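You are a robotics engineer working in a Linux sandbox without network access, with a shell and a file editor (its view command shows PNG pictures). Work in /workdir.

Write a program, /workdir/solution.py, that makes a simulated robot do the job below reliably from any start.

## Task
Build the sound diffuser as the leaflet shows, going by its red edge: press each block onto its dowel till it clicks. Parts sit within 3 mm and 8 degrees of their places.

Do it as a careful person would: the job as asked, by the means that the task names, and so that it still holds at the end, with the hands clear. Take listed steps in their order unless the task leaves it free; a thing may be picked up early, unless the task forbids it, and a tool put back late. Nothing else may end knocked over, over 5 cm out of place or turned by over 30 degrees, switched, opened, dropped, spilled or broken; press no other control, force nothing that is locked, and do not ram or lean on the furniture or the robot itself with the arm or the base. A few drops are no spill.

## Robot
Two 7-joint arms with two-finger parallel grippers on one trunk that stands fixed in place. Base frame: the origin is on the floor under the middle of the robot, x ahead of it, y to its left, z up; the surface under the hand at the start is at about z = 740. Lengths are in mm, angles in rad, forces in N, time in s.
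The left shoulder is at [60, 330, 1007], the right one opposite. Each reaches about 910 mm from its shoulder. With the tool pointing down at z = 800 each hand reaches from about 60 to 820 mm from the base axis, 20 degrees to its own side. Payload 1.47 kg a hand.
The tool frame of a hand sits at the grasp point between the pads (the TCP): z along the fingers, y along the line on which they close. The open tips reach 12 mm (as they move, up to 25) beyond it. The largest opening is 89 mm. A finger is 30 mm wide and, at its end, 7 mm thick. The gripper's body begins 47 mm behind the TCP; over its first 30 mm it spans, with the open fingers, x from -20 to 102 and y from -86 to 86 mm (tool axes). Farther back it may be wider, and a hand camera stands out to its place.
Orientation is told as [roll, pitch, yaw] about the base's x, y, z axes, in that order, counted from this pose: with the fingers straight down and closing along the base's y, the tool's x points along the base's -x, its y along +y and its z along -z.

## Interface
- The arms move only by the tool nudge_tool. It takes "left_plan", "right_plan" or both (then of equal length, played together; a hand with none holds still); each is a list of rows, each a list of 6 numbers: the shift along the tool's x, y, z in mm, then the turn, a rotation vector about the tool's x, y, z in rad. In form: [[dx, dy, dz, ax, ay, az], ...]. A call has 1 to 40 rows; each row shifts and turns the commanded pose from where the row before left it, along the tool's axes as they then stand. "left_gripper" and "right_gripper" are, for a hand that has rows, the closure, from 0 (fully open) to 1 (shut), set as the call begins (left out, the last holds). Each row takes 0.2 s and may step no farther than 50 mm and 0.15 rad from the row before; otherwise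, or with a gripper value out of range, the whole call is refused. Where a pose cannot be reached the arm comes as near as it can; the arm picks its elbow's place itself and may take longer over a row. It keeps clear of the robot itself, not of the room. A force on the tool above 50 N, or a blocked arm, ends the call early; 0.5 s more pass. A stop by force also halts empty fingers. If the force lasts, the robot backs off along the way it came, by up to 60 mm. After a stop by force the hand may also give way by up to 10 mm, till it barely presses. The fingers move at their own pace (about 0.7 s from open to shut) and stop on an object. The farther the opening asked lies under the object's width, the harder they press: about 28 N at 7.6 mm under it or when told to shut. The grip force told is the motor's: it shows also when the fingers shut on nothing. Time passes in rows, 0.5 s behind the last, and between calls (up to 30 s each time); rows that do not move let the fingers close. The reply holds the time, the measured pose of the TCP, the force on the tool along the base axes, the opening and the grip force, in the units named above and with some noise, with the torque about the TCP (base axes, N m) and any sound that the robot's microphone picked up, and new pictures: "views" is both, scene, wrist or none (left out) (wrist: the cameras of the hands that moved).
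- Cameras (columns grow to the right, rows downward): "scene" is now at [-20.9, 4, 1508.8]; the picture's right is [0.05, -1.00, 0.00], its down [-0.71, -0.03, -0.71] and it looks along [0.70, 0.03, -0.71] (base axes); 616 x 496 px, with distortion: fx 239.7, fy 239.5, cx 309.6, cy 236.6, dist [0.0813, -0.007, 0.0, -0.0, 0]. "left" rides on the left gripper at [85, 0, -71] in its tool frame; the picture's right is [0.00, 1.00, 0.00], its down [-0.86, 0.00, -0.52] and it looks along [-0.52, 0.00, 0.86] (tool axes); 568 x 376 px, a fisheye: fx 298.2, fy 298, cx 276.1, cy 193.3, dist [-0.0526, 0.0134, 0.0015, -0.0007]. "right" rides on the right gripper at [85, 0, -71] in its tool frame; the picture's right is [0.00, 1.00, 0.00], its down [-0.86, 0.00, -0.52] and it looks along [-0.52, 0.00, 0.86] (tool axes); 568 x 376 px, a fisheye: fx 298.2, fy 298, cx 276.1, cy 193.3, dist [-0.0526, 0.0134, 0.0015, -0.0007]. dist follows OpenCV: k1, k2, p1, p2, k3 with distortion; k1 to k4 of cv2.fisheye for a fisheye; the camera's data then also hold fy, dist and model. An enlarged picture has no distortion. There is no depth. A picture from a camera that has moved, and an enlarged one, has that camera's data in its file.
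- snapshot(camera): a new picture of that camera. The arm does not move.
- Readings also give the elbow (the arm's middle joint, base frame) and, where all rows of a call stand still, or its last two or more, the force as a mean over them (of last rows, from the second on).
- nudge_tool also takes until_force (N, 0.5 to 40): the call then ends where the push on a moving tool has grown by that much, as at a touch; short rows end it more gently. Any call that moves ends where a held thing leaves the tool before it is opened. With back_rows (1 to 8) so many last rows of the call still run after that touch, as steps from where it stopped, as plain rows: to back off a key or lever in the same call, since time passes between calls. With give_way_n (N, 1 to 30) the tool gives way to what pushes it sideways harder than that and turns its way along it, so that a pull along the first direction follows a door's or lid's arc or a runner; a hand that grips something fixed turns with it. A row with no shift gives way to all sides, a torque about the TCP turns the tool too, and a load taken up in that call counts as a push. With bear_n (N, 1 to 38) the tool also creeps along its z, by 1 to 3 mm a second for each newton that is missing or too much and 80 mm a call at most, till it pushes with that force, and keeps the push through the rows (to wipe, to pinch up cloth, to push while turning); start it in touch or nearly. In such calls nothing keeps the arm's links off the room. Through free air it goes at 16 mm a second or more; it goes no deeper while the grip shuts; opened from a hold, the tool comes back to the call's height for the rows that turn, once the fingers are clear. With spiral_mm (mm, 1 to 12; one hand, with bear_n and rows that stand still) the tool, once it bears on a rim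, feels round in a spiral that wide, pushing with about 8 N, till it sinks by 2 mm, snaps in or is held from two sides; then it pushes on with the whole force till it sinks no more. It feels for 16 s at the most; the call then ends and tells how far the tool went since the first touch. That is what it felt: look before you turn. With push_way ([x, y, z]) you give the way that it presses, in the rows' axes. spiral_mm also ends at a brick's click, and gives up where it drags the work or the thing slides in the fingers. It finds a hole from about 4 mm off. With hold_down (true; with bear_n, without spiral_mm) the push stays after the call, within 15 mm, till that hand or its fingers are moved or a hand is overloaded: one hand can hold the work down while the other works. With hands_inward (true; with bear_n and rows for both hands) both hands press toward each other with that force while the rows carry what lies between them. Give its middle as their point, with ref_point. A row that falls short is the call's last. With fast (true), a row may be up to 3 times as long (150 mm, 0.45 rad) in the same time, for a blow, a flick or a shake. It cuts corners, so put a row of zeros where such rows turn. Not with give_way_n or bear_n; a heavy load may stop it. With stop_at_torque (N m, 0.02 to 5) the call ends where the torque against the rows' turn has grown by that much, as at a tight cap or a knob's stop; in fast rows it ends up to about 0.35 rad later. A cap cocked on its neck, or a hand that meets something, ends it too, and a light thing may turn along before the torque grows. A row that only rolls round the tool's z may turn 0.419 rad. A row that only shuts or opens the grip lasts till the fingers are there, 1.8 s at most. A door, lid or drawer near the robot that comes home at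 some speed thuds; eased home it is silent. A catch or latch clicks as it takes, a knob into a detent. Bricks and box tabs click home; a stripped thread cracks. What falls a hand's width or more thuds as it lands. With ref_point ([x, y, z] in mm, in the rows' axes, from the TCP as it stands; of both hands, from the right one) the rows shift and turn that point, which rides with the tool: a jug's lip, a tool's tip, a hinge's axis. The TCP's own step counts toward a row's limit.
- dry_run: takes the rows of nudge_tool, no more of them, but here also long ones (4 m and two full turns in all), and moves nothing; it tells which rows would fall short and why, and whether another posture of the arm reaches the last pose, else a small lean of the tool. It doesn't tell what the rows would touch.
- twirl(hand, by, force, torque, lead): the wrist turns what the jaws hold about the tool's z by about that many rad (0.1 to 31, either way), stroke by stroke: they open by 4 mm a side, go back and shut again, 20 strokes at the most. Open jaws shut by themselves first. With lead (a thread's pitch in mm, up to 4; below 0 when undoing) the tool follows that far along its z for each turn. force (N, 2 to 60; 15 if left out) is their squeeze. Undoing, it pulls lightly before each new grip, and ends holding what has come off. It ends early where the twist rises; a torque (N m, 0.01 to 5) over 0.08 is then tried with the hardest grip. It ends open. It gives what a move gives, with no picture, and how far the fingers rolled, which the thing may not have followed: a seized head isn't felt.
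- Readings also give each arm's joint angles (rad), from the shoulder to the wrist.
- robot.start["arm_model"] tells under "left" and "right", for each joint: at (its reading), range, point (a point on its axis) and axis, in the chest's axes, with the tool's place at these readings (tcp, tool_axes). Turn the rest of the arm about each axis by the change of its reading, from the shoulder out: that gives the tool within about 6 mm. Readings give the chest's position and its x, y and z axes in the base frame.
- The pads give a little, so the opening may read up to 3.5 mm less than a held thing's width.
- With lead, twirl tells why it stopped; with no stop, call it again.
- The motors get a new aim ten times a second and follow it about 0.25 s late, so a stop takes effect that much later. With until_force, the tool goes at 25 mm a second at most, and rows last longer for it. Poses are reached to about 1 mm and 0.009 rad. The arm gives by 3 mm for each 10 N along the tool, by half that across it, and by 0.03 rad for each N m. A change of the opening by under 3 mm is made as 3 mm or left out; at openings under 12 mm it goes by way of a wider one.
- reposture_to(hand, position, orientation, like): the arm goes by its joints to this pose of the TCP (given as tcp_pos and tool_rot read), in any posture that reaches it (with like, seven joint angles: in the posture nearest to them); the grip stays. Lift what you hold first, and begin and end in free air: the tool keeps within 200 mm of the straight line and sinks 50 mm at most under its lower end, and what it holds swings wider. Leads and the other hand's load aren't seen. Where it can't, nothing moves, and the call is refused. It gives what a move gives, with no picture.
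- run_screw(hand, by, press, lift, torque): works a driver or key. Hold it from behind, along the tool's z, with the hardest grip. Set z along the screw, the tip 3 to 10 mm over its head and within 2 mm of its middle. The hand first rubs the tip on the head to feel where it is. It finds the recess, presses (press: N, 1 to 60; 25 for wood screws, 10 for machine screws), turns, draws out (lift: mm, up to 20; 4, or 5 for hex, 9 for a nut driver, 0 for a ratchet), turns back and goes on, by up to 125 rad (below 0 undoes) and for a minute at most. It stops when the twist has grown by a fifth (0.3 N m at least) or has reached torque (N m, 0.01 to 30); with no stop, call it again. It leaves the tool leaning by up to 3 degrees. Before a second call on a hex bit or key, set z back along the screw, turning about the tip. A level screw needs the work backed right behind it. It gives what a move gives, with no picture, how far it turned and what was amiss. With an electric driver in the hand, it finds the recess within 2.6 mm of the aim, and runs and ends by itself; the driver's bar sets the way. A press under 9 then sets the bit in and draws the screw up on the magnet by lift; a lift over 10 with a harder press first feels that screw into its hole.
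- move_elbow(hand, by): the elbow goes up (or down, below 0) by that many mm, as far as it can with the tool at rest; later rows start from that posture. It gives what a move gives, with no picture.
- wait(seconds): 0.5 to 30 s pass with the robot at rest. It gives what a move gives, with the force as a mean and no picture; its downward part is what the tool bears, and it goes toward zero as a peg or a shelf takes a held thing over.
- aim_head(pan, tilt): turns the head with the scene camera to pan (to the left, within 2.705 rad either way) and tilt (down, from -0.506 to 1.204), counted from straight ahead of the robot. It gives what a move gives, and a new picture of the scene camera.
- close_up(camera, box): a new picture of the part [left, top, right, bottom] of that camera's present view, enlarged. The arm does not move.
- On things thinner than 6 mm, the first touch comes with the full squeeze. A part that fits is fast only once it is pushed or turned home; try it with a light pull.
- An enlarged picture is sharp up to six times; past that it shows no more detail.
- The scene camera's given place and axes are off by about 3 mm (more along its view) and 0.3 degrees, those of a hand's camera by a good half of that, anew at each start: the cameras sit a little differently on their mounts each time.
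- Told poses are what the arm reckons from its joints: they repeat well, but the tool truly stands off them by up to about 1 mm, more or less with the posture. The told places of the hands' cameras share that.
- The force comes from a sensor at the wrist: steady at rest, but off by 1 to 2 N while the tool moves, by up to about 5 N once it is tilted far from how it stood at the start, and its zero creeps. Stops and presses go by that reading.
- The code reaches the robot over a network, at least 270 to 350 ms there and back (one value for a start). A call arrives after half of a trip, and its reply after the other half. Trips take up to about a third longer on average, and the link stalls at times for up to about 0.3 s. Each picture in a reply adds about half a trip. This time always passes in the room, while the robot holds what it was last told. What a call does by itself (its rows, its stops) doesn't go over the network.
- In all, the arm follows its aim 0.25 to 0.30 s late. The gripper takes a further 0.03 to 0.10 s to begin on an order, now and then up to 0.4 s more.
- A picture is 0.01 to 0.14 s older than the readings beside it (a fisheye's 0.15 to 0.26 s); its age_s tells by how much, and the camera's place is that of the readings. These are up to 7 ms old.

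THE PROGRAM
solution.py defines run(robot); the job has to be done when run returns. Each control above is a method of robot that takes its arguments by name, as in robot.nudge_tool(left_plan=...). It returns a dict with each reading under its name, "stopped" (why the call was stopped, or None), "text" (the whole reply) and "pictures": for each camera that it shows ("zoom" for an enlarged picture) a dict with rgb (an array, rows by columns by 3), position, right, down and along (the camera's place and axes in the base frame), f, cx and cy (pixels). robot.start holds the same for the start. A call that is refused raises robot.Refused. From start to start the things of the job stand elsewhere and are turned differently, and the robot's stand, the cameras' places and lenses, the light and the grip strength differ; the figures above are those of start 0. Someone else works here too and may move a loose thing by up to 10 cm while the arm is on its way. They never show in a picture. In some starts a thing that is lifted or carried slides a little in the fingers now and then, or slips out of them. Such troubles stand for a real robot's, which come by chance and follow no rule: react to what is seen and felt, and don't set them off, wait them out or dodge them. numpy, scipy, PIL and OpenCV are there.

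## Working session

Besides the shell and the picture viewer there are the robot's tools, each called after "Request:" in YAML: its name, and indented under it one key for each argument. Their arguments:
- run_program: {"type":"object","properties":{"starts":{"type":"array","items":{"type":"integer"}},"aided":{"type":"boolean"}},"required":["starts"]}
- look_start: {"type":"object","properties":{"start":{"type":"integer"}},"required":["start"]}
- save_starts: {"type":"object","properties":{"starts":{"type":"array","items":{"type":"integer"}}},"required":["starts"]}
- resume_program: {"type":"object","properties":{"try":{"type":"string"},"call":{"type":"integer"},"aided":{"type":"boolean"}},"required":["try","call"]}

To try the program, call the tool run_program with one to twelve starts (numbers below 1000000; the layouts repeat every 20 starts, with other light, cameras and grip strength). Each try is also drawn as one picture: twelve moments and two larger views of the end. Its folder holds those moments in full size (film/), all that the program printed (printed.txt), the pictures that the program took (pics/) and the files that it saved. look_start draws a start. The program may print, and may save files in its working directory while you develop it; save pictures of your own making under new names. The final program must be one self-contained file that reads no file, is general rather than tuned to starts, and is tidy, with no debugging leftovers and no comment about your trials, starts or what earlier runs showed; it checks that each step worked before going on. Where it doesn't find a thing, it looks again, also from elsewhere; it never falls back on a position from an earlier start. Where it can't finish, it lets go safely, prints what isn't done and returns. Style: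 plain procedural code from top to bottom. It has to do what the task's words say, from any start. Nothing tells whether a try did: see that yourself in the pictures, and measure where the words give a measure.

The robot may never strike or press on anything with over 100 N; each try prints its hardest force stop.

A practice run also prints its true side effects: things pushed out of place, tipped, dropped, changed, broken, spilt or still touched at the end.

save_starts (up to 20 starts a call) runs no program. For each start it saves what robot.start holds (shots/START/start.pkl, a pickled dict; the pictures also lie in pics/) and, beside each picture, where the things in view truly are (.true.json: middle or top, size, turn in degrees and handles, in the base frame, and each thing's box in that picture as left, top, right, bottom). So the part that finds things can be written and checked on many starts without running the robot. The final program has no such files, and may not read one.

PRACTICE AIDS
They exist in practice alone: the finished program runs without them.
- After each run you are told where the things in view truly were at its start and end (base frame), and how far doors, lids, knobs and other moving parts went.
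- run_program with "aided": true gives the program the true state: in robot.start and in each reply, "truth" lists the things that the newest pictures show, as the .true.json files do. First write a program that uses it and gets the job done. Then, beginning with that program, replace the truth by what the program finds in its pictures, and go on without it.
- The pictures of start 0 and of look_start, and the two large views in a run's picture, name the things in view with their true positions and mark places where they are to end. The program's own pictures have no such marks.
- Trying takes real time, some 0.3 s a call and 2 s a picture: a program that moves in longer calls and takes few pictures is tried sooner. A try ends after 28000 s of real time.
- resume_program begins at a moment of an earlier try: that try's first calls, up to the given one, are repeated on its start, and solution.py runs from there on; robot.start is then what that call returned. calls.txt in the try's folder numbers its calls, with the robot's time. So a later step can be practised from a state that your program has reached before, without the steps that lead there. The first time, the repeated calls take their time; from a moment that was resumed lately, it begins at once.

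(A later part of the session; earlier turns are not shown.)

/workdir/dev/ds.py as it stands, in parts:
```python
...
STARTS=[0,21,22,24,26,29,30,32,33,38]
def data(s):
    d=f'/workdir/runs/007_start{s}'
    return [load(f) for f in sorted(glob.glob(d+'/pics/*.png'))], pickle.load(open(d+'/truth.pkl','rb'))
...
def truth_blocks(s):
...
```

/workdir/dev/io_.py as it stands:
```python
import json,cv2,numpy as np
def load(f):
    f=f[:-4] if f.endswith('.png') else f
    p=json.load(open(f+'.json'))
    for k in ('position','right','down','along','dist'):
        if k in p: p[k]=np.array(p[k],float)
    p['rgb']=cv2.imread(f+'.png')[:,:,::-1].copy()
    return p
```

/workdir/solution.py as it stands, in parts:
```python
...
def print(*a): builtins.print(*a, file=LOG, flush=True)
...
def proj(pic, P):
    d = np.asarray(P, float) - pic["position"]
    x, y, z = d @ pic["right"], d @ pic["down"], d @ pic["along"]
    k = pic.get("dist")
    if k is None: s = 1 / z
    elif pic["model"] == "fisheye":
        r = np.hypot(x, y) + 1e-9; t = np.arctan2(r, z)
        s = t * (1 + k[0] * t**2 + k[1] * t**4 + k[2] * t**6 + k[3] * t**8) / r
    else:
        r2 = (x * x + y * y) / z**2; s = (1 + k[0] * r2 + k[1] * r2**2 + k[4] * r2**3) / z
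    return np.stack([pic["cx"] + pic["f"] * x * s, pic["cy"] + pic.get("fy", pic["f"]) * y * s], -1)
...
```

View /workdir/dev/m.png

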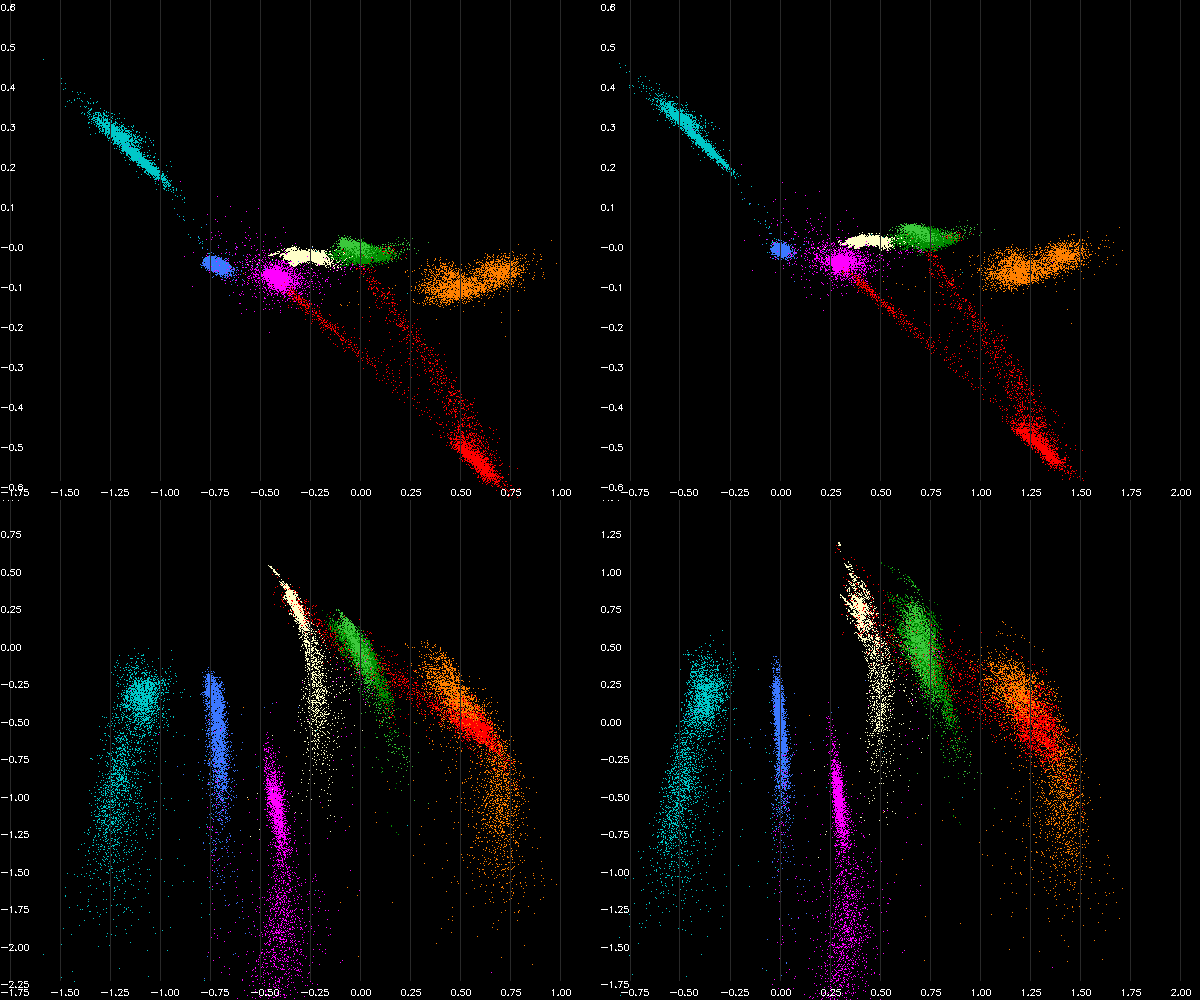

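```bash
mkdir -p /workdir/dev/parts; cd /workdir/dev; cat > parts/a_head.py <<'E'
"""Builds the sound diffuser: reads the leaflet, stands the blocks hole down, presses each onto its dowel.

Lengths are in mm, angles in rad. A pose is a place p and a rotation matrix R. A box is (p, R, half sizes).
A block's own z runs from its hole to its top; the panel's own y runs away from its red edge.
"""
import itertools

import cv2
import numpy as np
from scipy.spatial.transform import Rotation
import pickle, time  # dbg
LOG = open("log.txt", "w") if __name__ != "sol" else None  # dbg
def note(*a): print("%.0f" % now.get("time", 0), *[np.round(x, 3 if np.abs(x).max() < 4 else 1) if isinstance(x, (np.ndarray, float)) and np.size(x) else x for x in a], file=LOG, flush=True)  # dbg

# Colours; the first four are also the kinds of block, in the order of the leaflet's steps.
CREAM, ORANGE, TEAL, BLACK, WOOD, MAT, RED, UNSEEN = range(8)
NAMES = ["short", "low", "high", "tall"]
LENGTHS = [30.0, 55.0, 80.0, 105.0]
COUNTS = [3, 4, 4, 4]
WIDTH, PITCH, DOWEL = 38.0, 39.0, 9.0
TABLE, BOARD, PANEL_TOP = 740.0, 752.0, 770.0
EYE, UP = np.eye(3), np.array([0.0, 0.0, 1.0])
DOWN = np.diag([-1.0, 1.0, -1.0])
SIDES = {"left": 1, "right": -1}
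# The panel's plate and red stripe as (middle, half sizes, colour), from the middle of its top face.
PANEL_PARTS = [(np.array([0, 0, -9.0]), np.array([107, 77.5, 9.0]), WOOD),
               (np.array([0, -68.5, 0.0]), np.array([101, 7.75, 0.01]), RED)]
MIDDLE_ROW = 9.5

now = {}       # the newest readings
arms = {}      # for each hand: its joints' axes, the pose last commanded and the block it holds
world = {}     # the board, the panel and the leaflet's place
blocks = []    # every block found: kind, p, R, whether its hole's end is known, and its cell once seated


# ---------------------------------------------------------------- geometry

def turn(axis, angle=1.0):
    return Rotation.from_rotvec(np.multiply.outer(angle, np.asarray(axis, float))).as_matrix()


def turn_vector(R):
    return Rotation.from_matrix(R).as_rotvec()


def unit(v):
    return v / (np.linalg.norm(v, axis=-1, keepdims=True) + 1e-12)


def half_of(kind):
    return np.array([WIDTH, WIDTH, LENGTHS[kind]]) / 2


def box_of(block):
    return block["p"], block["R"], half_of(block["kind"])


def placed(boxes, p, R):
    return [(p + R @ c, R @ Q, half) for c, Q, half in boxes]


def gaps(these, those):
    """The widest gap along any separating axis between each of these boxes and each of those."""
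    a, A, ha = (np.array(x)[:, None] for x in zip(*these))
    b, B, hb = (np.array(x)[None] for x in zip(*those))
    A, B = np.broadcast_arrays(A.swapaxes(-1, -2), B.swapaxes(-1, -2))
    crossed = np.cross(A[:, :, :, None], B[:, :, None]).reshape(*A.shape[:2], 9, 3)
    axes = unit(np.concatenate([A, B, crossed + 1e-6 * A[:, :, :1]], axis=2))
    reach = sum((np.abs(axes @ M.swapaxes(-1, -2)) * h[:, :, None]).sum(-1) for M, h in ((A, ha), (B, hb)))
    return (np.abs((axes * (a - b)[:, :, None]).sum(-1)) - reach).max(-1)


def screened(eye, points, boxes):
    """Which of the points are hidden from the eye by one of the boxes."""
    hidden = np.zeros(len(points), bool)
    for p, R, half in boxes:
        start, way = (eye - p) @ R, (points - eye) @ R + 1e-9
        a, b = (-half - start) / way, (half - start) / way
        enter, leave = np.minimum(a, b).max(1), np.maximum(a, b).min(1)
        hidden |= (enter < leave) & (enter > 0) & (enter < 0.995)
    return hidden


def tip_of(opening):
    """How far the finger tips reach beyond the TCP."""
    return np.sqrt(55 ** 2 - (opening / 2 - 9) ** 2) - 30


def hand_boxes(opening):
    """The hand in its tool frame: six boxes for the fingers, then knuckles, body, plug, wrist and camera."""
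    y, z = opening / 2, tip_of(opening)
    spans = []
    for s in (1, -1):
        spans += [(-15, 15, s * y, s * (y + 7), z - 9, z), (-16, 16, s * y, s * (y + 14), z - 38, z - 8),
                  (-17, 17, s * (y - 2), s * (y + 20), z - 54, z - 36)]
    spans += [(-18, 18, -57 - 0.7 * y, 57 + 0.7 * y, -95, z - 52), (-22, 22, -51, 51, -80, -46),
              (-38, 38, -51, 51, -230, -70), (-59, -30, -28, 28, -122, -78), (-70, 70, -70, 70, -310, -205),
              (37, 95, -14, 14, -132, -88), (71, 111, -23, 23, -101, -60)]
    return [(s.mean(1), EYE, np.ptp(s, axis=1) / 2) for s in np.array(spans, float).reshape(-1, 3, 2)]


E
cat > parts/b_pics.py <<'E'
# ---------------------------------------------------------------- pictures

def project(pic, points):
    d = np.asarray(points, float) - pic["position"]
    x, y, z = d @ pic["right"], d @ pic["down"], d @ pic["along"]
    k = pic.get("dist")
    if k is not None and pic["model"] == "fisheye":
        r = np.hypot(x, y) + 1e-9
        t = np.minimum(np.arctan2(r, z), 1.7)
        scale = t * np.polyval([k[3], k[2], k[1], k[0], 1], t * t) / r
    else:
        z = np.maximum(z, 1.0)
        scale = 1 / z if k is None else np.polyval([k[4], k[1], k[0], 1], np.minimum((x * x + y * y) / z ** 2, 4)) / z
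    return np.stack([pic["cx"] + pic["f"] * x * scale, pic["cy"] + pic.get("fy", pic["f"]) * y * scale], -1)


def sample(image, spots):
    """The image at these pixel places (an array of rows by columns by 2), smoothly between pixels."""
    return cv2.remap(image, spots.astype(np.float32), None, cv2.INTER_LINEAR, borderMode=cv2.BORDER_REPLICATE)


def colours_at(pic, spots):
    u, v = np.moveaxis(np.rint(spots).astype(int), -1, 0)
    h, w = pic["colours"].shape
    inside = (u >= 0) & (u < w) & (v >= 0) & (v < h)
    return np.where(inside, pic["colours"][np.clip(v, 0, h - 1), np.clip(u, 0, w - 1)], UNSEEN)


def edge_points(half, step=4.0):
    """Points along a box's twelve edges, each with its edge's direction and the normals of its two faces."""
    rows = []
    for k, a, b in itertools.product(range(3), (1, -1), (1, -1)):
        along, one, two = EYE[k], a * EYE[k - 1], b * EYE[k - 2]
        count = int(2 * half[k] / step)
        rows += [(half * (one + two + t * along), along, one, two) for t in (np.arange(count) * 2 + 1) / max(count, 1) - 1]
    return np.array(rows).swapaxes(0, 1)


def silhouette(pic, box):
    p, R, half = box
    corners = np.array(list(itertools.product((-1, 0, 1), repeat=3))) * half
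    mask = np.zeros(pic["rgb"].shape[:2], np.uint8)
    spots = np.clip(project(pic, p + corners @ R.T), -3000, 3000)
    cv2.fillConvexPoly(mask, cv2.convexHull(np.rint(spots * 4).astype(np.int32)), 1, shift=2)
    return mask > 0


def shades(rgb):
    """Warmth, greenness and brightness of each pixel, all logarithmic."""
    r, g, b = np.moveaxis(np.log(rgb + 3), -1, 0)
    return r - b, g - (r + b) / 2, (r + g + b) / 3


def classify(pic, hand_parts=()):
    """Adds each pixel's colour to the picture. The wood and the mat in it tell the light's cast."""
    pic["smooth"] = cv2.GaussianBlur(pic["rgb"].astype(np.float32), (0, 0), 0.8)
    warm, green, bright = shades(cv2.GaussianBlur(pic["smooth"], (0, 0), 0.8))
    unseen = pic["smooth"].max(-1) < 3
    for box in hand_parts:
        unseen |= silhouette(pic, box)
    plain = ~unseen & (np.abs(green - 0.02) < 0.09) & (bright > 3.7)
    casts = np.arange(-0.4, 0.08, 0.01)
    some = warm[plain][::7]
    support = [2 * np.sum(np.abs(some - c) < 0.04) + np.sum(np.abs(some - c - 0.71) < 0.08) for c in casts]
    warm = warm - casts[np.argmax(cv2.blur(np.array(support, float), (1, 5)))]
    levels = np.r_[bright[plain & (np.abs(warm - 0.71) < 0.1)], bright[plain & (np.abs(warm) < 0.06)] + 0.5]
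    bright = bright - (np.median(levels) if len(levels) else 5.0)
    colours = np.select(
        [unseen, (green > 0.13) & (warm < -0.05), (green < -0.22) & (warm > 0.6), warm > 1.02 - 0.1 * bright,
         (warm < 0.14) & (bright > -1.7), (warm < 0.41) & (bright < -0.4) | (warm < 0.7) & (bright < -1.3),
         warm < np.minimum(0.58 - 0.25 * bright, 0.63)],
        [UNSEEN, TEAL, RED, ORANGE, MAT, BLACK, CREAM], WOOD)
    pic["colours"], pic["hand"] = colours.astype(np.uint8), list(hand_parts)
    return pic


def edge_marks(pic, parts, p, R, others, span):
    """Finds the model's visible edges in the picture within span mm: model points, normals, offsets, weights."""
    marks = []
    for middle, half, colour in parts:
        points, along, one, two = edge_points(half)
        points = points + middle
        P = p + points @ R.T
        sight = unit(pic["position"] - P)
        face_one, face_two = ((n @ R.T * sight).sum(1) for n in (one, two))
        spots = project(pic, P)
        inner = np.minimum(face_one, face_two) > 0
        keep = np.where(inner, np.minimum(face_one, face_two) > 0.12, np.maximum(face_one, face_two) > 0)
        keep &= (colours_at(pic, spots) != UNSEEN) & ~screened(pic["position"], P, others)
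        if not keep.any():
            continue
        outward = np.where((face_one < face_two)[:, None], one, two)
        points, P, spots, inner, along, outward = (x[keep] for x in (points, P, spots, inner, along, outward))
        tangent = unit(project(pic, P + along @ R.T) - spots)
        normal = tangent[:, ::-1] * [1, -1]
        normal *= np.where((normal * (project(pic, P + outward @ R.T) - spots)).sum(1) < 0, -1, 1)[:, None]
        scale = pic["f"] / np.linalg.norm(P - pic["position"], axis=1).mean()
        reach = max(2.5, span * scale)
        steps = np.arange(-int(reach) - 4, int(reach) + 5)
        lines = spots[:, None] + steps[None, :, None] * normal[:, None]
        profile = np.mean([sample(pic["smooth"], lines + t * scale * tangent[:, None]) for t in (-1.5, -0.7, 0, 0.7, 1.5)], 0)
        slope = np.linalg.norm(np.gradient(profile, axis=1), axis=2)
        seen = colours_at(pic, lines)
        inside, outside = np.roll(seen == colour, 3, 1), np.roll(seen == colour, -3, 1)
        likely = (0.15 + inside) * np.where(inner[:, None], 0.15 + outside, 1.15 - 0.6 * outside)
        peak = (slope >= np.roll(slope, 1, 1)) & (slope >= np.roll(slope, -1, 1)) & (np.abs(steps) <= reach)
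        peak &= (np.roll(seen, 2, 1) != UNSEEN) & (np.roll(seen, -2, 1) != UNSEEN)
        merit = peak * likely * np.sqrt(slope) * np.exp(-0.7 * (steps / reach) ** 2)
        rows, best = np.arange(len(P)), np.clip(merit.argmax(1), 1, len(steps) - 2)
        before, top, after = (slope[rows, best + k] for k in (-1, 0, 1))
        offset = steps[best] + np.clip(0.5 * (before - after) / np.minimum(before - 2 * top + after, -1e-6), -0.5, 0.5)
        weight = (merit[rows, best] > 0) * np.minimum(likely[rows, best], 1) * np.clip((top - 1) / 6, 0, 1)
        marks.append(np.c_[points, normal, (spots * normal).sum(1) + offset, weight, np.full(len(P), scale), ~inner])
    return np.vstack(marks) if marks else np.zeros((0, 9))


def fit(pics, parts, p, R, others, doubt, spans=(7, 4, 2, 1.2), axes=EYE):
    """Moves a model onto its edges in the pictures. doubt is how far its pose may be off along and about the axes.

    Returns the pose and the share of its outline that then lies on edges."""
    def pose_at(x):
        return p + axes @ x[:3], turn(axes @ x[3:]) @ R

    def misses(x):
        q, Q = pose_at(x)
        return np.concatenate([(project(pic, q + m[:, :3] @ Q.T) * m[:, 3:5]).sum(1) - m[:, 5] for pic, m in zip(pics, marks)])

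    x, doubt, nudge = np.zeros(6), np.array(doubt, float) + 1e-6, np.diag([0.1] * 3 + [0.002] * 3)
    for span in spans:
        marks = [edge_marks(pic, parts, *pose_at(x), others, span) for pic in pics]
        weight, scale, outer = np.vstack(marks)[:, 6:].T
        if outer.sum() < 12:
            return p, R, 0.0
        miss, step = misses(x), np.zeros(6)
        J = np.array([(misses(x + d) - miss) / d.sum() for d in nudge]).T
        for width in (0.6, 0.4, 0.25, 0.25):
            noise = np.maximum(width * span * scale, 0.6)
            w = weight / (1 + ((miss + J @ step) / noise) ** 2) ** 2 / np.maximum(scale, 1) ** 2
            step = -np.linalg.solve(J.T * w @ J + np.diag(doubt ** -2), J.T @ (w * miss) + x / doubt ** 2)
        x = x + step
    on_edge = (np.abs(misses(x)) < np.maximum(1.2 * scale, 1.3)) & (weight > 0.1)
    return *pose_at(x), on_edge[outer > 0].mean()


def block_parts(kind):
    return [(np.zeros(3), half_of(kind), kind)]


E
cat > build.sh <<'E'
#!/bin/bash
# usage: build.sh [final]
cd /workdir/dev
cat parts/*.py > sol.py
if [ "$1" = final ]; then grep -v '# dbg$' sol.py > ../solution.py; else cp sol.py ../solution.py; fi
python -m py_compile ../solution.py
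E
chmod +x build.sh; cat parts/*.py > sol.py; cat > vis.py <<'E'
import numpy as np,cv2
import sol
from sol import *
PAL=np.array([(200,255,255),(0,128,255),(200,200,0),(255,0,255),(60,140,170),(150,110,80),(0,0,255),(0,0,0)],np.uint8)
def toolpose(pic):
    y=pic['right']; x=-0.857*pic['down']-0.516*pic['along']; x=unit(x); z=np.cross(x,y)
    R=Rotation.from_matrix(np.c_[x,y,z]).as_matrix(); return pic['position']-R@[85,0,-71],R
def prep(pic,w=89):
    if pic['position'][2]<1400:
        p,R=toolpose(pic); return classify(pic,[(c,Q,h+1.5) for c,Q,h in placed(hand_boxes(w)[:9],p,R)])
    return classify(pic)
def draw(pic,boxes,s=1,im=None,col=(0,255,0),others=()):
    if im is None: im=cv2.resize(np.ascontiguousarray(pic['rgb'][:,:,::-1]),None,fx=s,fy=s,interpolation=cv2.INTER_CUBIC)
    for p,R,h in boxes:
        pts,al,a,b=edge_points(h,2.5); P=p+pts@R.T; v=pic['position']-P
        k=((a@R.T*v).sum(1)>0)|((b@R.T*v).sum(1)>0)
        k&=~screened(pic['position'],P,[o for o in boxes if o[0] is not p])
        for u in (project(pic,P[k])+.5)*s-.5:
            if np.abs(u).max()<5000: cv2.circle(im,(int(round(u[0])),int(round(u[1]))),0,col,-1)
    return im
def save(ims,cols,w=None):
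    if w: ims=[cv2.resize(i,(w,int(i.shape[0]*w/i.shape[1])),interpolation=cv2.INTER_AREA) for i in ims]
    H=max(i.shape[0] for i in ims); W=max(i.shape[1] for i in ims)
    ims=[np.pad(i,((0,H-i.shape[0]),(0,W-i.shape[1]),(0,0))) for i in ims]; ims+=[ims[0]*0]*(-len(ims)%cols)
    cv2.imwrite('/workdir/dev/m.png',np.vstack([np.hstack(ims[k:k+cols]) for k in range(0,len(ims),cols)]))
E
rm -f m.png; python - <<'E'
from ds import data
from vis import *
ims=[]
for s,i in ((21,9),(32,17),(29,10),(38,5)):
    P,T=data(s); p=prep(P[i]); ims+=[p['rgb'][:376,:568,::-1],PAL[p['colours']][:376,:568]]
save(ims,2)
E
```

```text
(no output)
```

View /workdir/dev/m.png

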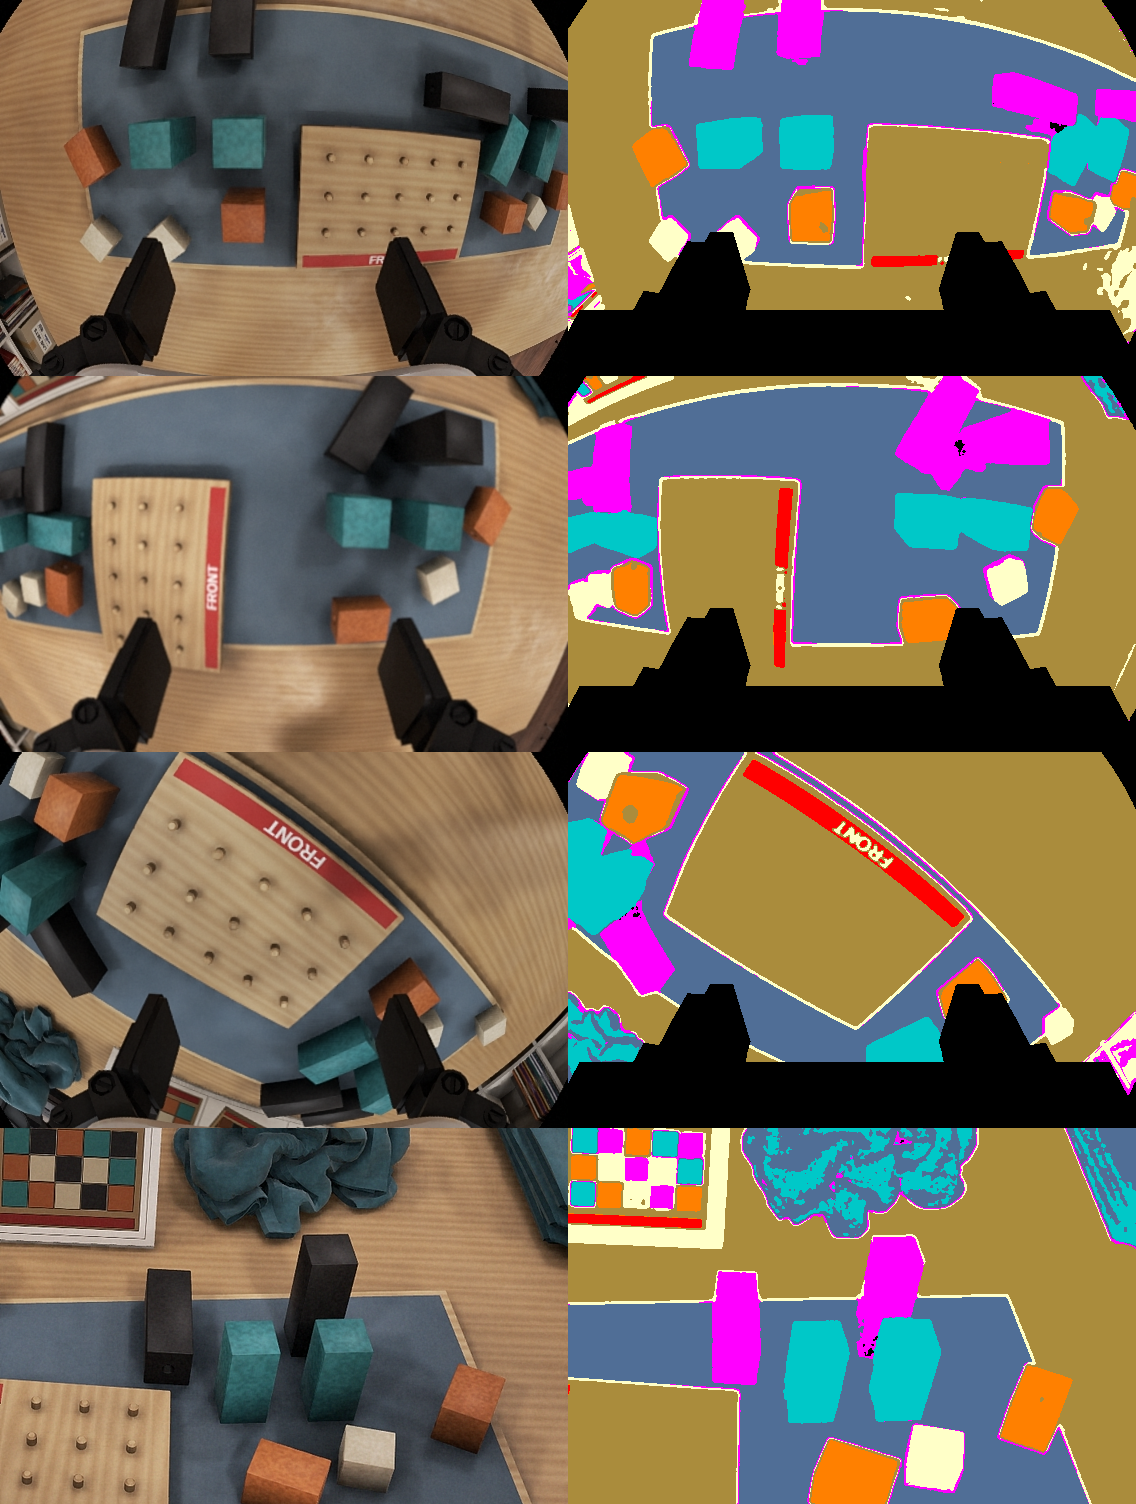

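```bash
cd /workdir/dev; python - <<'E'
s=open('parts/a_head.py').read()
a=s.index('def hand_boxes')
s=s[:a]+'''def hand_boxes(opening):
    """The hand in its tool frame: tips, pads, links and knuckles in pairs, then body, plug, wrist and camera."""
    y, z = opening / 2, tip_of(opening)
    pairs = [(15, y, y + 7, z - 9, z), (16, y, y + 14, z - 38, z - 8), (17, y - 2, y + 20, z - 54, z - 36),
             (12, y, 57 + 0.7 * y, -85, z - 52)]
    spans = [(-x, x, s * y0, s * y1, z0, z1) for x, y0, y1, z0, z1 in pairs for s in (1, -1)]
    spans += [(-22, 22, -51, 51, -80, -46), (-38, 38, -51, 51, -230, -70), (-59, -30, -28, 28, -122, -78),
              (-70, 70, -70, 70, -310, -205), (37, 95, -14, 14, -132, -88), (71, 111, -23, 23, -101, -60)]
    return [(s.mean(1), EYE, np.ptp(s, axis=1) / 2) for s in np.array(spans, float).reshape(-1, 3, 2)]


'''
open('parts/a_head.py','w').write(s)
s=open('parts/b_pics.py').read()
a=s.index('def classify'); b=s.index('def edge_marks')
s=s[:a]+'''def classify(pic, hand_parts=()):
    """Adds each pixel's colour to the picture. The wood and the mat in it tell the light's cast."""
    pic["smooth"] = cv2.GaussianBlur(pic["rgb"].astype(np.float32), (0, 0), 0.8)
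    warm, green, bright = shades(cv2.GaussianBlur(pic["smooth"], (0, 0), 0.8))
    v, u = np.indices(warm.shape)
    unseen = (np.hypot(u - pic["cx"], v - pic["cy"]) > 0.95 * pic["f"]) & (pic.get("model") == "fisheye")
    for box in hand_parts:
        unseen |= silhouette(pic, box)
    plain = ~unseen & (np.abs(green - 0.02) < 0.09) & (bright > 3.7)
    casts, some = np.arange(-0.4, 0.08, 0.01), warm[plain][::7]
    support = [2 * np.sum(np.abs(some - c) < 0.04) + np.sum(np.abs(some - c - 0.71) < 0.08) for c in casts]
    warm = warm - casts[np.argmax(np.convolve(support, np.ones(5), "same"))]
    wood, mat = plain & (np.abs(warm - 0.71) < 0.1), plain & (np.abs(warm) < 0.06)
    bright = bright - np.median(np.r_[bright[wood], bright[mat] + 0.5, 5.0])
    green = green - np.median(np.r_[green[wood] - 0.04, green[mat], 0.0])
    colours = np.select(
        [unseen, (green > 0.14) & (warm < -0.05), (green < -0.22) & (warm > 0.6),
         (warm > 0.75) & (warm - 3 * green > 0.93 - 0.1 * bright), (warm < 0.14) & (bright > -1.7),
         (warm < 0.41) & (bright < -0.4) | (warm < 0.7) & (bright < -1.3), warm < np.minimum(0.56 - 0.25 * bright, 0.62)],
        [UNSEEN, TEAL, RED, ORANGE, MAT, BLACK, CREAM], WOOD)
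    pic["colours"] = colours.astype(np.uint8)
    return pic


'''+s[b:]
open('parts/b_pics.py','w').write(s)
E
cat > parts/c_find.py <<'E'
# ---------------------------------------------------------------- finding things

def ground(xs, ys, z):
    x, y = np.meshgrid(xs, ys, indexing="ij")
    return np.stack([x, y, np.full(x.shape, float(z))], -1)


def patches(mask, close=1):
    """The connected patches of a mask as arrays of (column, row), the largest first."""
    joined = cv2.morphologyEx(mask.astype(np.uint8), cv2.MORPH_CLOSE, np.ones((close, close), np.uint8))
    count, numbers, stats, _ = cv2.connectedComponentsWithStats(joined)
    return [np.argwhere(numbers == n)[:, ::-1] for n in np.argsort(-stats[1:, cv2.CC_STAT_AREA])[:8] + 1]


def rectangles(pics, colour, z, close):
    """The patches of a colour on the level z as (middle, turn, length, width); the turn's x runs along the length."""
    xs, ys = np.arange(250, 950, 2.0), np.arange(-650, 650, 2.0)
    seen = np.array([colours_at(pic, project(pic, ground(xs, ys, z))) for pic in pics])
    mask = (seen == colour).sum(0) * 2 >= np.maximum((seen != UNSEEN).sum(0), 1)
    found = []
    for patch in patches(cv2.medianBlur(mask.astype(np.uint8), 3), close):
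        middle, size, angle = cv2.minAreaRect(np.c_[xs[patch[:, 1]], ys[patch[:, 0]]].astype(np.float32))
        found.append((np.r_[middle, z], turn(UP, np.radians(angle + 90 * (size[0] < size[1]))), max(size), min(size)))
    return found


def find_board(pics):
    for p, R, length, width in rectangles(pics, MAT, BOARD, 5):
        if length > 400 and width > 200:
            return p - 6 * UP, R, np.array([length / 2 + 8, width / 2 + 8, 6])
    return None


def find_panel(pics):
    """The panel's pose, by its red stripe and then by its edges."""
    best = (None, None, 0.5)
    for p, R, length, width in rectangles(pics, RED, PANEL_TOP, 30):
        if 150 < length < 230 and width < 35:
            for Q in (R, R @ turn(UP, np.pi)):
                found = fit(pics, PANEL_PARTS, p - Q @ PANEL_PARTS[1][0], Q, [], [10, 10, 0, 0, 0, 0.1], (12, 7, 4, 2))
                best = max(best, found, key=lambda f: f[2])
    return None if best[0] is None else best[:2]


def floor_under(p):
    c, R, half = world["board"]
    return BOARD if np.all(np.abs((p - c) @ R)[:2] < half[:2]) else TABLE


def resting(kind, place, yaw, lying):
    """The pose of a block that stands or lies at this place; lying, its own z points along the yaw."""
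    R = turn(UP, yaw) @ (turn(EYE[1], np.pi / 2) if lying else EYE)
    p = np.r_[place[:2], 0.0]
    return p + UP * (floor_under(p) + (WIDTH if lying else LENGTHS[kind]) / 2), R


def guesses(pics, kinds):
    """Rough poses of blocks, from where all the pictures agree on a block's colour."""
    step, levels = 3.0, np.arange(BOARD + 4, BOARD + 105, 10.0)
    xs, ys = np.arange(230, 920, step), np.arange(-600, 600, step)
    seen = np.array([[colours_at(pic, project(pic, ground(xs, ys, z))) for z in levels] for pic in pics], np.uint8)
    views, against = np.maximum((seen != UNSEEN).sum(0), 2), ((seen >= WOOD) & (seen != UNSEEN)).sum(0)
    u, v = np.meshgrid(*[np.arange(-20, 21) * step] * 2, indexing="ij")
    found = []
    for kind, lying in itertools.product(kinds, (False, True)):
        length, height = (LENGTHS[kind], WIDTH) if lying else (WIDTH, LENGTHS[kind])
        votes = (((seen == kind).sum(0) - 1.5 * against) / views)[levels < BOARD + height - 2].mean(0).astype(np.float32)
        yaws, scores = np.arange(0, np.pi if lying else np.pi / 2, np.pi / 18), []
        for yaw in yaws:
            a, b = np.abs(u * np.cos(yaw) + v * np.sin(yaw)) - length / 2, np.abs(v * np.cos(yaw) - u * np.sin(yaw)) - WIDTH / 2
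            body, ring = np.clip(0.5 - np.maximum(a, b) / step, 0, 1), np.abs(np.maximum(a, b) - 7) < 4
            scores.append(cv2.filter2D(votes, -1, body / body.sum()) - 0.3 * cv2.filter2D(np.maximum(votes, 0), -1, ring / ring.sum()))
        best, turned = np.max(scores, 0), np.argmax(scores, 0)
        for _ in range(COUNTS[kind] + 3):
            i, j = np.unravel_index(best.argmax(), best.shape)
            if best[i, j] < 0.05:
                break
            found.append((kind, *resting(kind, [xs[i], ys[j]], yaws[turned[i, j]], lying)))
            cv2.circle(best, (int(j), int(i)), int(26 / step), -1.0, -1)
    return found


def cover(pics, box, kind, taken):
    """The shares of a box's silhouettes that show its colour (where not yet taken) and that show the ground."""
    counts = np.zeros(UNSEEN + 2)
    for pic, done in zip(pics, taken):
        mask = silhouette(pic, box)
        pixel = (np.linalg.norm(pic["position"] - box[0]) / pic["f"]) ** 2
        counts += pixel * np.bincount(np.where(done[mask], UNSEEN + 1, pic["colours"][mask]), minlength=UNSEEN + 2)
    whole = counts.sum() - counts[UNSEEN] + 500
    return counts[kind] / whole, counts[WOOD:UNSEEN].sum() / whole, whole


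def count_blocks(pics, fixed):
    """All loose blocks that the pictures show; fixed are the blocks that are known to be in place."""
    found = list(fixed)
    wanted = lambda kind: COUNTS[kind] - sum(b["kind"] == kind for b in found)
    taken = [np.zeros(pic["colours"].shape, bool) for pic in pics]
    tried = []
    for kind, p, R in guesses(pics, [k for k in range(4) if wanted(k)]):
        p, R, share = fit(pics, block_parts(kind), p, R, [box_of(b) for b in fixed], [8, 8, 1, 0, 0, 0.2], (8, 5, 3))
        tried.append((dict(kind=kind, p=p, R=R, known=False, cell=None), share))
    fresh = found[:]
    while True:
        for block in fresh:
            tried = [t for t in tried if wanted(t[0]["kind"]) and gaps([box_of(t[0])], [box_of(block)]) > -6]
            for pic, done in zip(pics, taken):
                done |= silhouette(pic, box_of(block))
        merits = [0.0]
        for block, share in tried:
            own, bare, whole = cover(pics, box_of(block), block["kind"], taken)
            merits.append((own - 2 * bare) * whole * (0.5 + share) * (own > 0.3 and bare < 0.25 and share > 0.2))
        if max(merits) <= 0:
            break
        fresh = [tried[int(np.argmax(merits)) - 1][0]]
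        found += fresh
    for block in found[len(fixed):]:
        others = [box_of(b) for b in found if b is not block]
        block["p"], block["R"], share = fit(pics, block_parts(block["kind"]), block["p"], block["R"], others, [5, 5, 1, 0, 0, 0.15], (4, 2.5, 2))
        block["share"] = share  # dbg
    return found


def read_figure(pic):
    """The kinds of block in the leaflet's figure from above, by rows from the red edge and columns from the left."""
    for patch in patches(pic["colours"] == RED, 3):
        middle, size, angle = cv2.minAreaRect(patch.astype(np.float32))
        length = max(size)
        if length < 40 or length < 7 * min(size):
            continue
        angle = (np.radians(angle + 90 * (size[0] < size[1])) + np.pi / 2) % np.pi - np.pi / 2
        along, up = np.array([np.cos(angle), np.sin(angle)]), np.array([np.sin(angle), -np.cos(angle)])
        row, column, dv, du = np.meshgrid(range(3), range(5), *[np.linspace(-0.33, 0.33, 5)] * 2, indexing="ij")
        best = (0.85, None)
        for squash, skew, taper in itertools.product(np.arange(0.6, 1.2, 0.03), np.arange(-0.4, 0.41, 0.04), (0, 0.015, 0.03)):
            high = row + dv + 1.0
            spots = middle + length / 202 * PITCH * (np.multiply.outer((column + du - 2) * (1 + taper * high) + skew * high, along) + np.multiply.outer(squash * high, up))
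            votes = (colours_at(pic, spots).reshape(3, 5, -1, 1) == np.arange(4)).mean(2)
            kinds = votes.argmax(-1)
            if votes.max(-1).mean() > best[0] and np.bincount(kinds.ravel(), minlength=4).tolist() == COUNTS:
                best = (votes.max(-1).mean(), kinds)
        if best[1] is not None:
            return best[1]
    return None


E
cat parts/*.py > sol.py; cat > t_census.py <<'E'
from ds import data,truth_blocks,STARTS
from vis import *
import time,sys
for s in [int(a) for a in sys.argv[1:]] or STARTS:
    P,T=data(s); B=truth_blocks(s); t0=time.time()
    sc=[prep(P[i]) for i in (4,5)]; hs=[prep(P[i]) for i in (8,9,16,17)]
    world['board']=find_board([prep(P[3])]); a=find_panel(sc); b=find_panel(hs)
    for p in sc: p['position']=p['position']+(b[0]-a[0])
    pan=[t for t in T if 'panel' in t['name']][0]
    fig=read_figure(prep(P[7]))
    t1=time.time(); F=count_blocks(sc+hs,[])
    c,R,h=world['board']
    print(s,'board',c.round(),h.round(),'pan',(a[0]-pan['centre'])[:2].round(1),(b[0]-pan['centre'])[:2].round(1),'front dowel x %.0f edge %.0f'%(min((b[0]+b[1]@[u,v,0])[0] for u in(-78,78) for v in(-29.5,48.5)),c[0]-h[1]),None if fig is None else ' '.join(''.join('SLHT'[k] for k in r) for r in fig[::-1]),len(F),'t %.1f %.1f'%(t1-t0,time.time()-t1))
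    E=[]
    for t in B:
        f=min(F,key=lambda f:np.linalg.norm(f['p']-t['p'])); e=np.linalg.norm((f['p']-t['p']))
        w=np.degrees(np.arccos(np.abs(f['R'].T@t['R']).max(0).min())); ly=abs(f['R'][2,2])<.5
        if e>5 or w>5 or f['kind']!=t['kind'] or ly!=t['lying']: print('   BAD',t['kind'],t['p'],t['lying'],f['kind'],f['p'].round(),ly,round(w),round(f['share'],2))
        E.append((e,w,-f['share']))
    print('    mean',np.mean(E,0).round(2),'max',np.max(E,0).round(2))
save([draw(p,[box_of(f) for f in F]) for p in sc+hs],2)
E
python t_census.py
```

```text
0 board [695. -48. 746.] [372. 170.   6.] pan [1.5 0.9] [-134.8    4.8] front dowel x 431 edge 525 None 13 t 0.9 3.4
   BAD 3 [ 796. -227.  771.] True 3 [ 796. -226.  772.] True 41 0.72
   BAD 3 [ 790. -301.  771.] True 3 [ 796. -226.  772.] True 15 0.72
   BAD 1 [ 651. -379.  771.] True 2 [ 674. -306.  771.] True 25 0.71
   BAD 0 [ 575. -285.  767.] False 1 [ 610. -221.  772.] True 41 0.74
    mean [16.55  9.05 -0.66] max [76.42 41.29 -0.5 ]
21 board [681. -92. 746.] [367. 145.   6.] pan [6.8 2. ] [-133.6    3. ] front dowel x 434 edge 536 HTLHT LSTSH HLSTL 12 t 0.5 3.4
   BAD 3 [ 738. -178.  771.] True 2 [ 687. -240.  769.] True 20 0.6
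   BAD 3 [ 756. -328.  804.] False 2 [ 693. -330.  769.] True 15 0.6
   BAD 1 [ 636. -398.  771.] True 0 [ 600. -339.  767.] False 34 0.63
   BAD 1 [673. 241. 771.] True 0 [570. 252. 765.] False 16 0.6
    mean [23.06  6.34 -0.64] max [103.37  33.96  -0.6 ]
22 board [ 669. -104.  746.] [366. 143.   6.] pan [-2.7 -5.3] [-135.4   -0.6] front dowel x 432 edge 526 HTLHT LSTSH HLSTL 11 t 0.5 3.2
   BAD 3 [820.  18. 771.] True 3 [783. 112. 773.] True 16 0.59
   BAD 3 [ 790. -265.  771.] True 3 [ 790. -267.  770.] True 44 0.75
   BAD 3 [ 779. -351.  771.] True 3 [ 790. -267.  770.] True 20 0.75
   BAD 2 [703.  68. 771.] True 2 [685. 133. 794.] False 21 0.61
   BAD 2 [ 684. -332.  792.] False 2 [ 703. -273.  770.] True 2 0.75
   BAD 1 [ 678. -449.  771.] True 0 [ 597. -385.  766.] False 13 0.6
   BAD 1 [684. 204. 779.] False 2 [685. 133. 794.] False 0 0.61
   BAD 0 [589. 123. 767.] False 1 [609.  61. 780.] False 8 0.55
   BAD 0 [631. 264. 767.] False 2 [685. 133. 794.] False 41 0.61
    mean [48.2  11.76 -0.64] max [144.36  43.7   -0.55]
24 board [702. -44. 746.] [370. 186.   6.] pan [-4.   3.8] [-135.     0.9] front dowel x 432 edge 516 HTLHT LSTSH HLSTL 12 t 0.5 3.3
   BAD 3 [772. 197. 771.] True 3 [771. 199. 771.] True 42 0.72
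   BAD 3 [ 791. -275.  771.] True 3 [ 759. -210.  803.] False 7 0.62
   BAD 2 [ 734. -132.  771.] True 3 [ 759. -210.  803.] False 0 0.62
   BAD 1 [ 742. -379.  771.] True 2 [ 684. -226.  769.] True 41 0.7
   BAD 1 [677. 304. 771.] True 2 [683. 185. 791.] False 21 0.58
   BAD 0 [ 603. -268.  767.] False 1 [ 608. -210.  777.] False 21 0.7
   BAD 0 [533. 283. 767.] False 0 [562. 188. 766.] False 44 0.52
    mean [42.38 12.1  -0.62] max [163.28  43.61  -0.51]Traceback (most recent call last):
  File "/workdir/dev/t_census.py", line 8, in <module>
    for p in sc: p['position']=p['position']+(b[0]-a[0])
                                              ~^^^
TypeError: 'NoneType' object is not subscriptable
```

```bash
cd /workdir/dev; rm -f m.png; python - <<'E'
from ds import data
from vis import *
P,T=data(0); hs=[prep(P[i]) for i in (9,17)]
pan=[t for t in T if 'panel' in t['name']][0]
p=np.r_[pan['centre'][:2],770.]; R=turn(UP,np.radians(pan['yaw']))
print([(a.round(),l,w) for a,b,l,w in rectangles(hs,RED,770,30)])
ims=[]
for pic in hs:
    q,Q,sh=fit([pic],PANEL_PARTS,p,R,[],[10,10,3,0,0,.1]); print(q-p,turn_vector(Q@R.T),sh)
    im=draw(pic,[(q+Q@c,Q,h) for c,h,_ in PANEL_PARTS],2)
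    m=edge_marks(pic,PANEL_PARTS,q,Q,[],3); uv=project(pic,q+m[:,:3]@Q.T); off=m[:,5]-(uv*m[:,3:5]).sum(1)
    for u,w in zip(uv+off[:,None]*m[:,3:5],m[:,6]): cv2.circle(im,tuple(np.rint(u*2+.5).astype(int)),1,(255,0,0) if w>.1 else (0,0,0),-1)
    ims.append(im[200:600])
save(ims,1)
E
```

```text
[(array([552., -46., 770.]), 200.0, 16.0), (array([447., 524., 770.]), 21.62395668029785, 4.875990390777588)]
[ 0.3511647  -1.46718201 -4.38228556] [-3.65985326e-10 -1.70574337e-10 -1.81447712e-03] 0.8552631578947368
[-1.39628387  4.57939844 -2.63779906] [ 3.77757737e-10 -1.31538087e-10 -1.17395484e-03] 0.8628318584070797
```

View /workdir/dev/m.png

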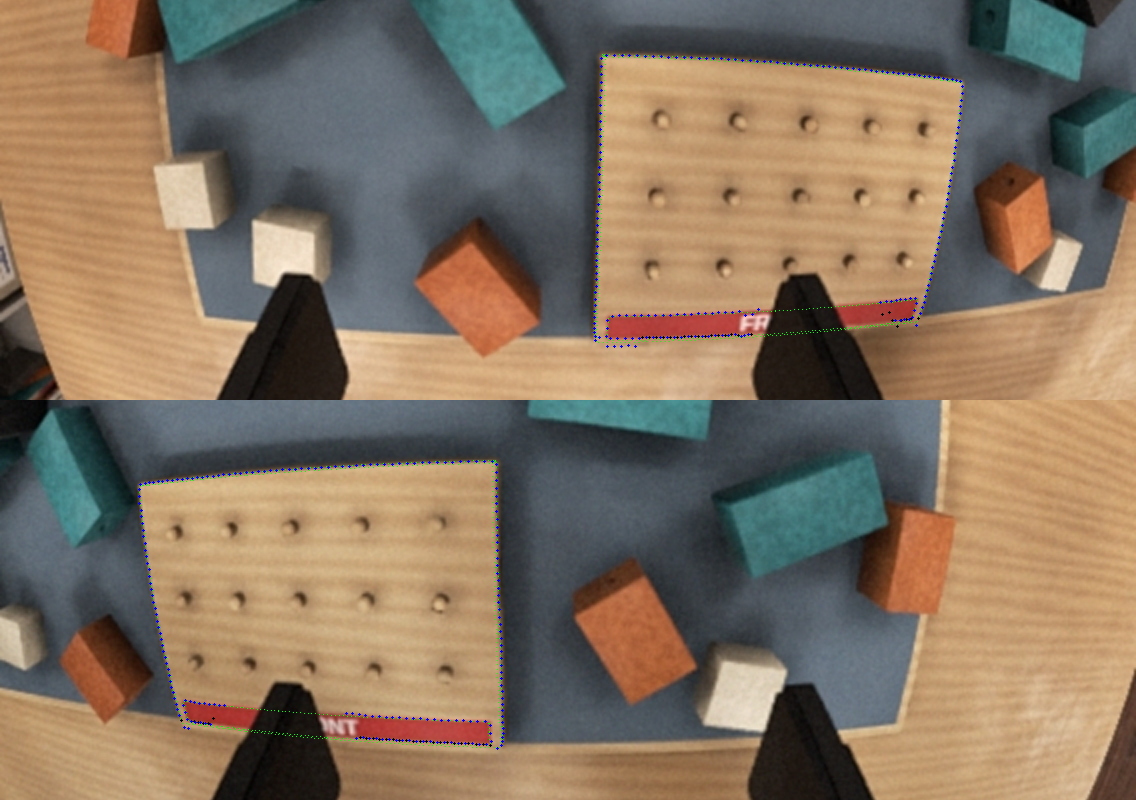

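```bash
cd /workdir/dev; rm -f m.png; cat > bundle.py <<'E'
from ds import data,truth_blocks,STARTS
from vis import *
from scipy.optimize import least_squares
import pickle
def moved(pic,c):
    p,R=toolpose(pic); D=turn(R@c[3:]); return dict(pic,position=pic['position']+R@c[:3],right=D@pic['right'],down=D@pic['down'],along=D@pic['along'])
out=[];acc=np.zeros((500,700,3));acc2=acc.copy();n=0
for s in STARTS:
    P,T=data(s); B=[box_of(b) for b in truth_blocks(s)]
    pan=[t for t in T if 'panel' in t['name']][0]
    p=np.r_[pan['centre'][:2],770.]; R=turn(UP,np.radians(pan['yaw']))
    for idx in ((9,10,11,12,13,14,15),(17,18,19,20,21,22,23)):
        pics=[prep(P[i]) for i in idx]; M=[]
        for pic in pics:
            q,Q,sh=fit([pic],PANEL_PARTS,p,R,B,[10,10,3,0,0,.1]); m=edge_marks(pic,PANEL_PARTS,q,Q,B,1.5)
            m=m[(m[:,6]>.5)&(m[:,2]>-.1)]; M.append(m)
        def geo(m,g):
            X=m[:,:3].copy(); x,y=m[:,0],m[:,1]
            X[:,0]+=np.sign(x)*(g[0]*(np.abs(np.abs(x)-107)<.01)+g[1]*(np.abs(np.abs(x)-101)<.01))
            X[:,1]+=np.sign(y)*g[2]*(np.abs(np.abs(y)-77.5)<.01)+g[3]*(np.abs(y+76.25)<.01)+g[4]*(np.abs(y+60.75)<.01)
            return X
        def res(x):
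            q=p+[x[0],x[1],0]; Q=turn(UP,x[2])@R
            return np.concatenate([(project(moved(pic,x[3:9]),q+geo(m,x[9:])@Q.T)*m[:,3:5]).sum(1)-m[:,5] for pic,m in zip(pics,M)]+[x[3:6]/2,x[6:9]/.003])
        r=least_squares(res,np.zeros(14),loss='cauchy',f_scale=.5,x_scale=[1,1,.01,1,1,1,.01,.01,.01,1,1,1,1,1]); x=r.x
        print(s,x[:2].round(1),x[3:6].round(1),(x[6:9]*1000).round(1),x[9:].round(2),np.median(np.abs(r.fun)).round(2)); out.append(x)
        q=p+[x[0],x[1],0]; Q=turn(UP,x[2])@R
        for pic in pics[2::2]:
            pic=moved(pic,x[3:9]); X,Y=np.meshgrid((np.arange(700)-350)/3,(250-np.arange(500))/3)
            for z,a in ((0,acc),(9,acc2)):
                uv=project(pic,q+np.stack([X,Y,X*0+z],-1)@Q.T); im=sample(pic['rgb'].astype(np.float32),uv); ok=colours_at(pic,uv)!=UNSEEN
                a+=np.where(ok[...,None],im-np.median(im[ok],0),0)
            n+=1
print(np.median(out,0).round(2),np.std(out,0).round(2))
pickle.dump((acc/n,acc2/n),open('acc.pkl','wb'))
save([np.clip(128+3*a/n,0,255).astype(np.uint8)[:,:,::-1] for a in (acc,acc2)],2)
E
python bundle.py
```

```text
0 [ 1.6 -0.6] [ 0.9  0.9 -4.2] [ 2.  -1.5 -0.1] [ 1.45  0.87 -0.18 -0.76 -1.  ] 0.12
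0 [ 0.7 -0.6] [-0.4  1.2  0.6] [-2.5  3.2 -2.9] [-0.5  -0.96 -0.48  1.75  1.19] 0.23
21 [1.1 0.1] [ 1.4  1.4 -2.9] [ 3.7 -5.3 -1.5] [ 0.23 -0.14 -1.03  0.11 -0.2 ] 0.18
21 [-0.2 -0.3] [ 0.4 -0.5 -1.3] [ 2.   0.4 -0.6] [-0.67 -0.94 -0.5   2.    1.48] 0.25
22 [ 1.8 -0.3] [0.8 0.6 1. ] [ 2.5 -4.3 -4.8] [ 0.15 -0.31 -1.1   0.14 -0.26] 0.16
22 [-0.2 -0.8] [-0.8  0.8 -1.5] [1.8 3.6 2.6] [-1.08 -1.32 -0.75  2.22  1.69] 0.24
24 [1.1 2. ] [-0.7 -0.5 -0.2] [ 0.1  0.5 -7.9] [-0.95 -1.2  -1.76  0.71  0.32] 0.2
24 [0.8 0. ] [-0.1 -1.  -1.2] [-2.7 -0.4 -4.2] [-0.02 -0.6  -0.13  1.5   0.88] 0.21
26 [-1.1 -0.4] [ 2.9  0.2 -3.9] [ 0.6 -2.7  4.4] [0.62 0.25 0.45 1.   0.62] 0.19
26 [-1.   0.3] [0.2 0.5 2.1] [ 3.4 -4.8  0.1] [-0.91 -1.31 -1.86  0.97  0.42] 0.12
29 [2.  1.2] [ 5.1 -0.  -5.9] [ 3.6 -1.1 -1.6] [ 0.93  0.51 -0.51 -0.37 -0.64] 0.14
29 [-0.4 -0.3] [-0.8 -0.4  1.5] [-3.9  2.  -2. ] [-0.11 -0.54 -0.02  1.62  1.09] 0.21
30 [0.5 0.2] [ 3.2 -0.2 -1.3] [ 5.5 -3.1 -7.1] [ 0.07 -0.39 -0.95  0.26 -0.14] 0.25
30 [ 0.2 -1.6] [-0.6 -1.  -0.8] [-6.9 -4.4  0.7] [-0.56 -0.96 -0.5   1.65  1.17] 0.27
32 [-0.7 -0.5] [-0.  -0.9 -0.7] [ 2.4  0.7 -3.1] [-0.04 -0.37 -0.13  1.37  1.  ] 0.2
32 [0.1 0.4] [-1.   0.5  3.6] [ 1.8 -1.7 -6.4] [-0.55 -1.11 -1.64  0.86  0.05] 0.2
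33 [-0.3 -0.5] [ 2.2 -0.1 -0.8] [ 4.8 -2.4 -2.6] [-0.48 -0.79 -1.44  0.61  0.34] 0.19
33 [ 0.5 -0.4] [0.8 0.9 0. ] [-3.4  0.4  0.6] [ 0.36 -0.14 -0.86  0.15 -0.3 ] 0.23
38 [0.2 0.1] [ 2.7 -0.9 -1.5] [-1.8 -1.2  0.4] [-0.62 -0.98 -0.54  1.74  1.18] 0.2
38 [-0.3  0.5] [-0.4 -0.4  0.1] [-2.5 -4.1 -3.2] [-0.25 -0.65 -0.3   1.68  1.05] 0.16
[ 0.16 -0.28  0.    0.29 -0.04 -0.81  0.   -0.   -0.   -0.18 -0.63 -0.53
  0.99  0.52] [0.86 0.73 0.01 1.63 0.75 2.15 0.   0.   0.   0.63 0.59 0.61 0.81 0.73]
```

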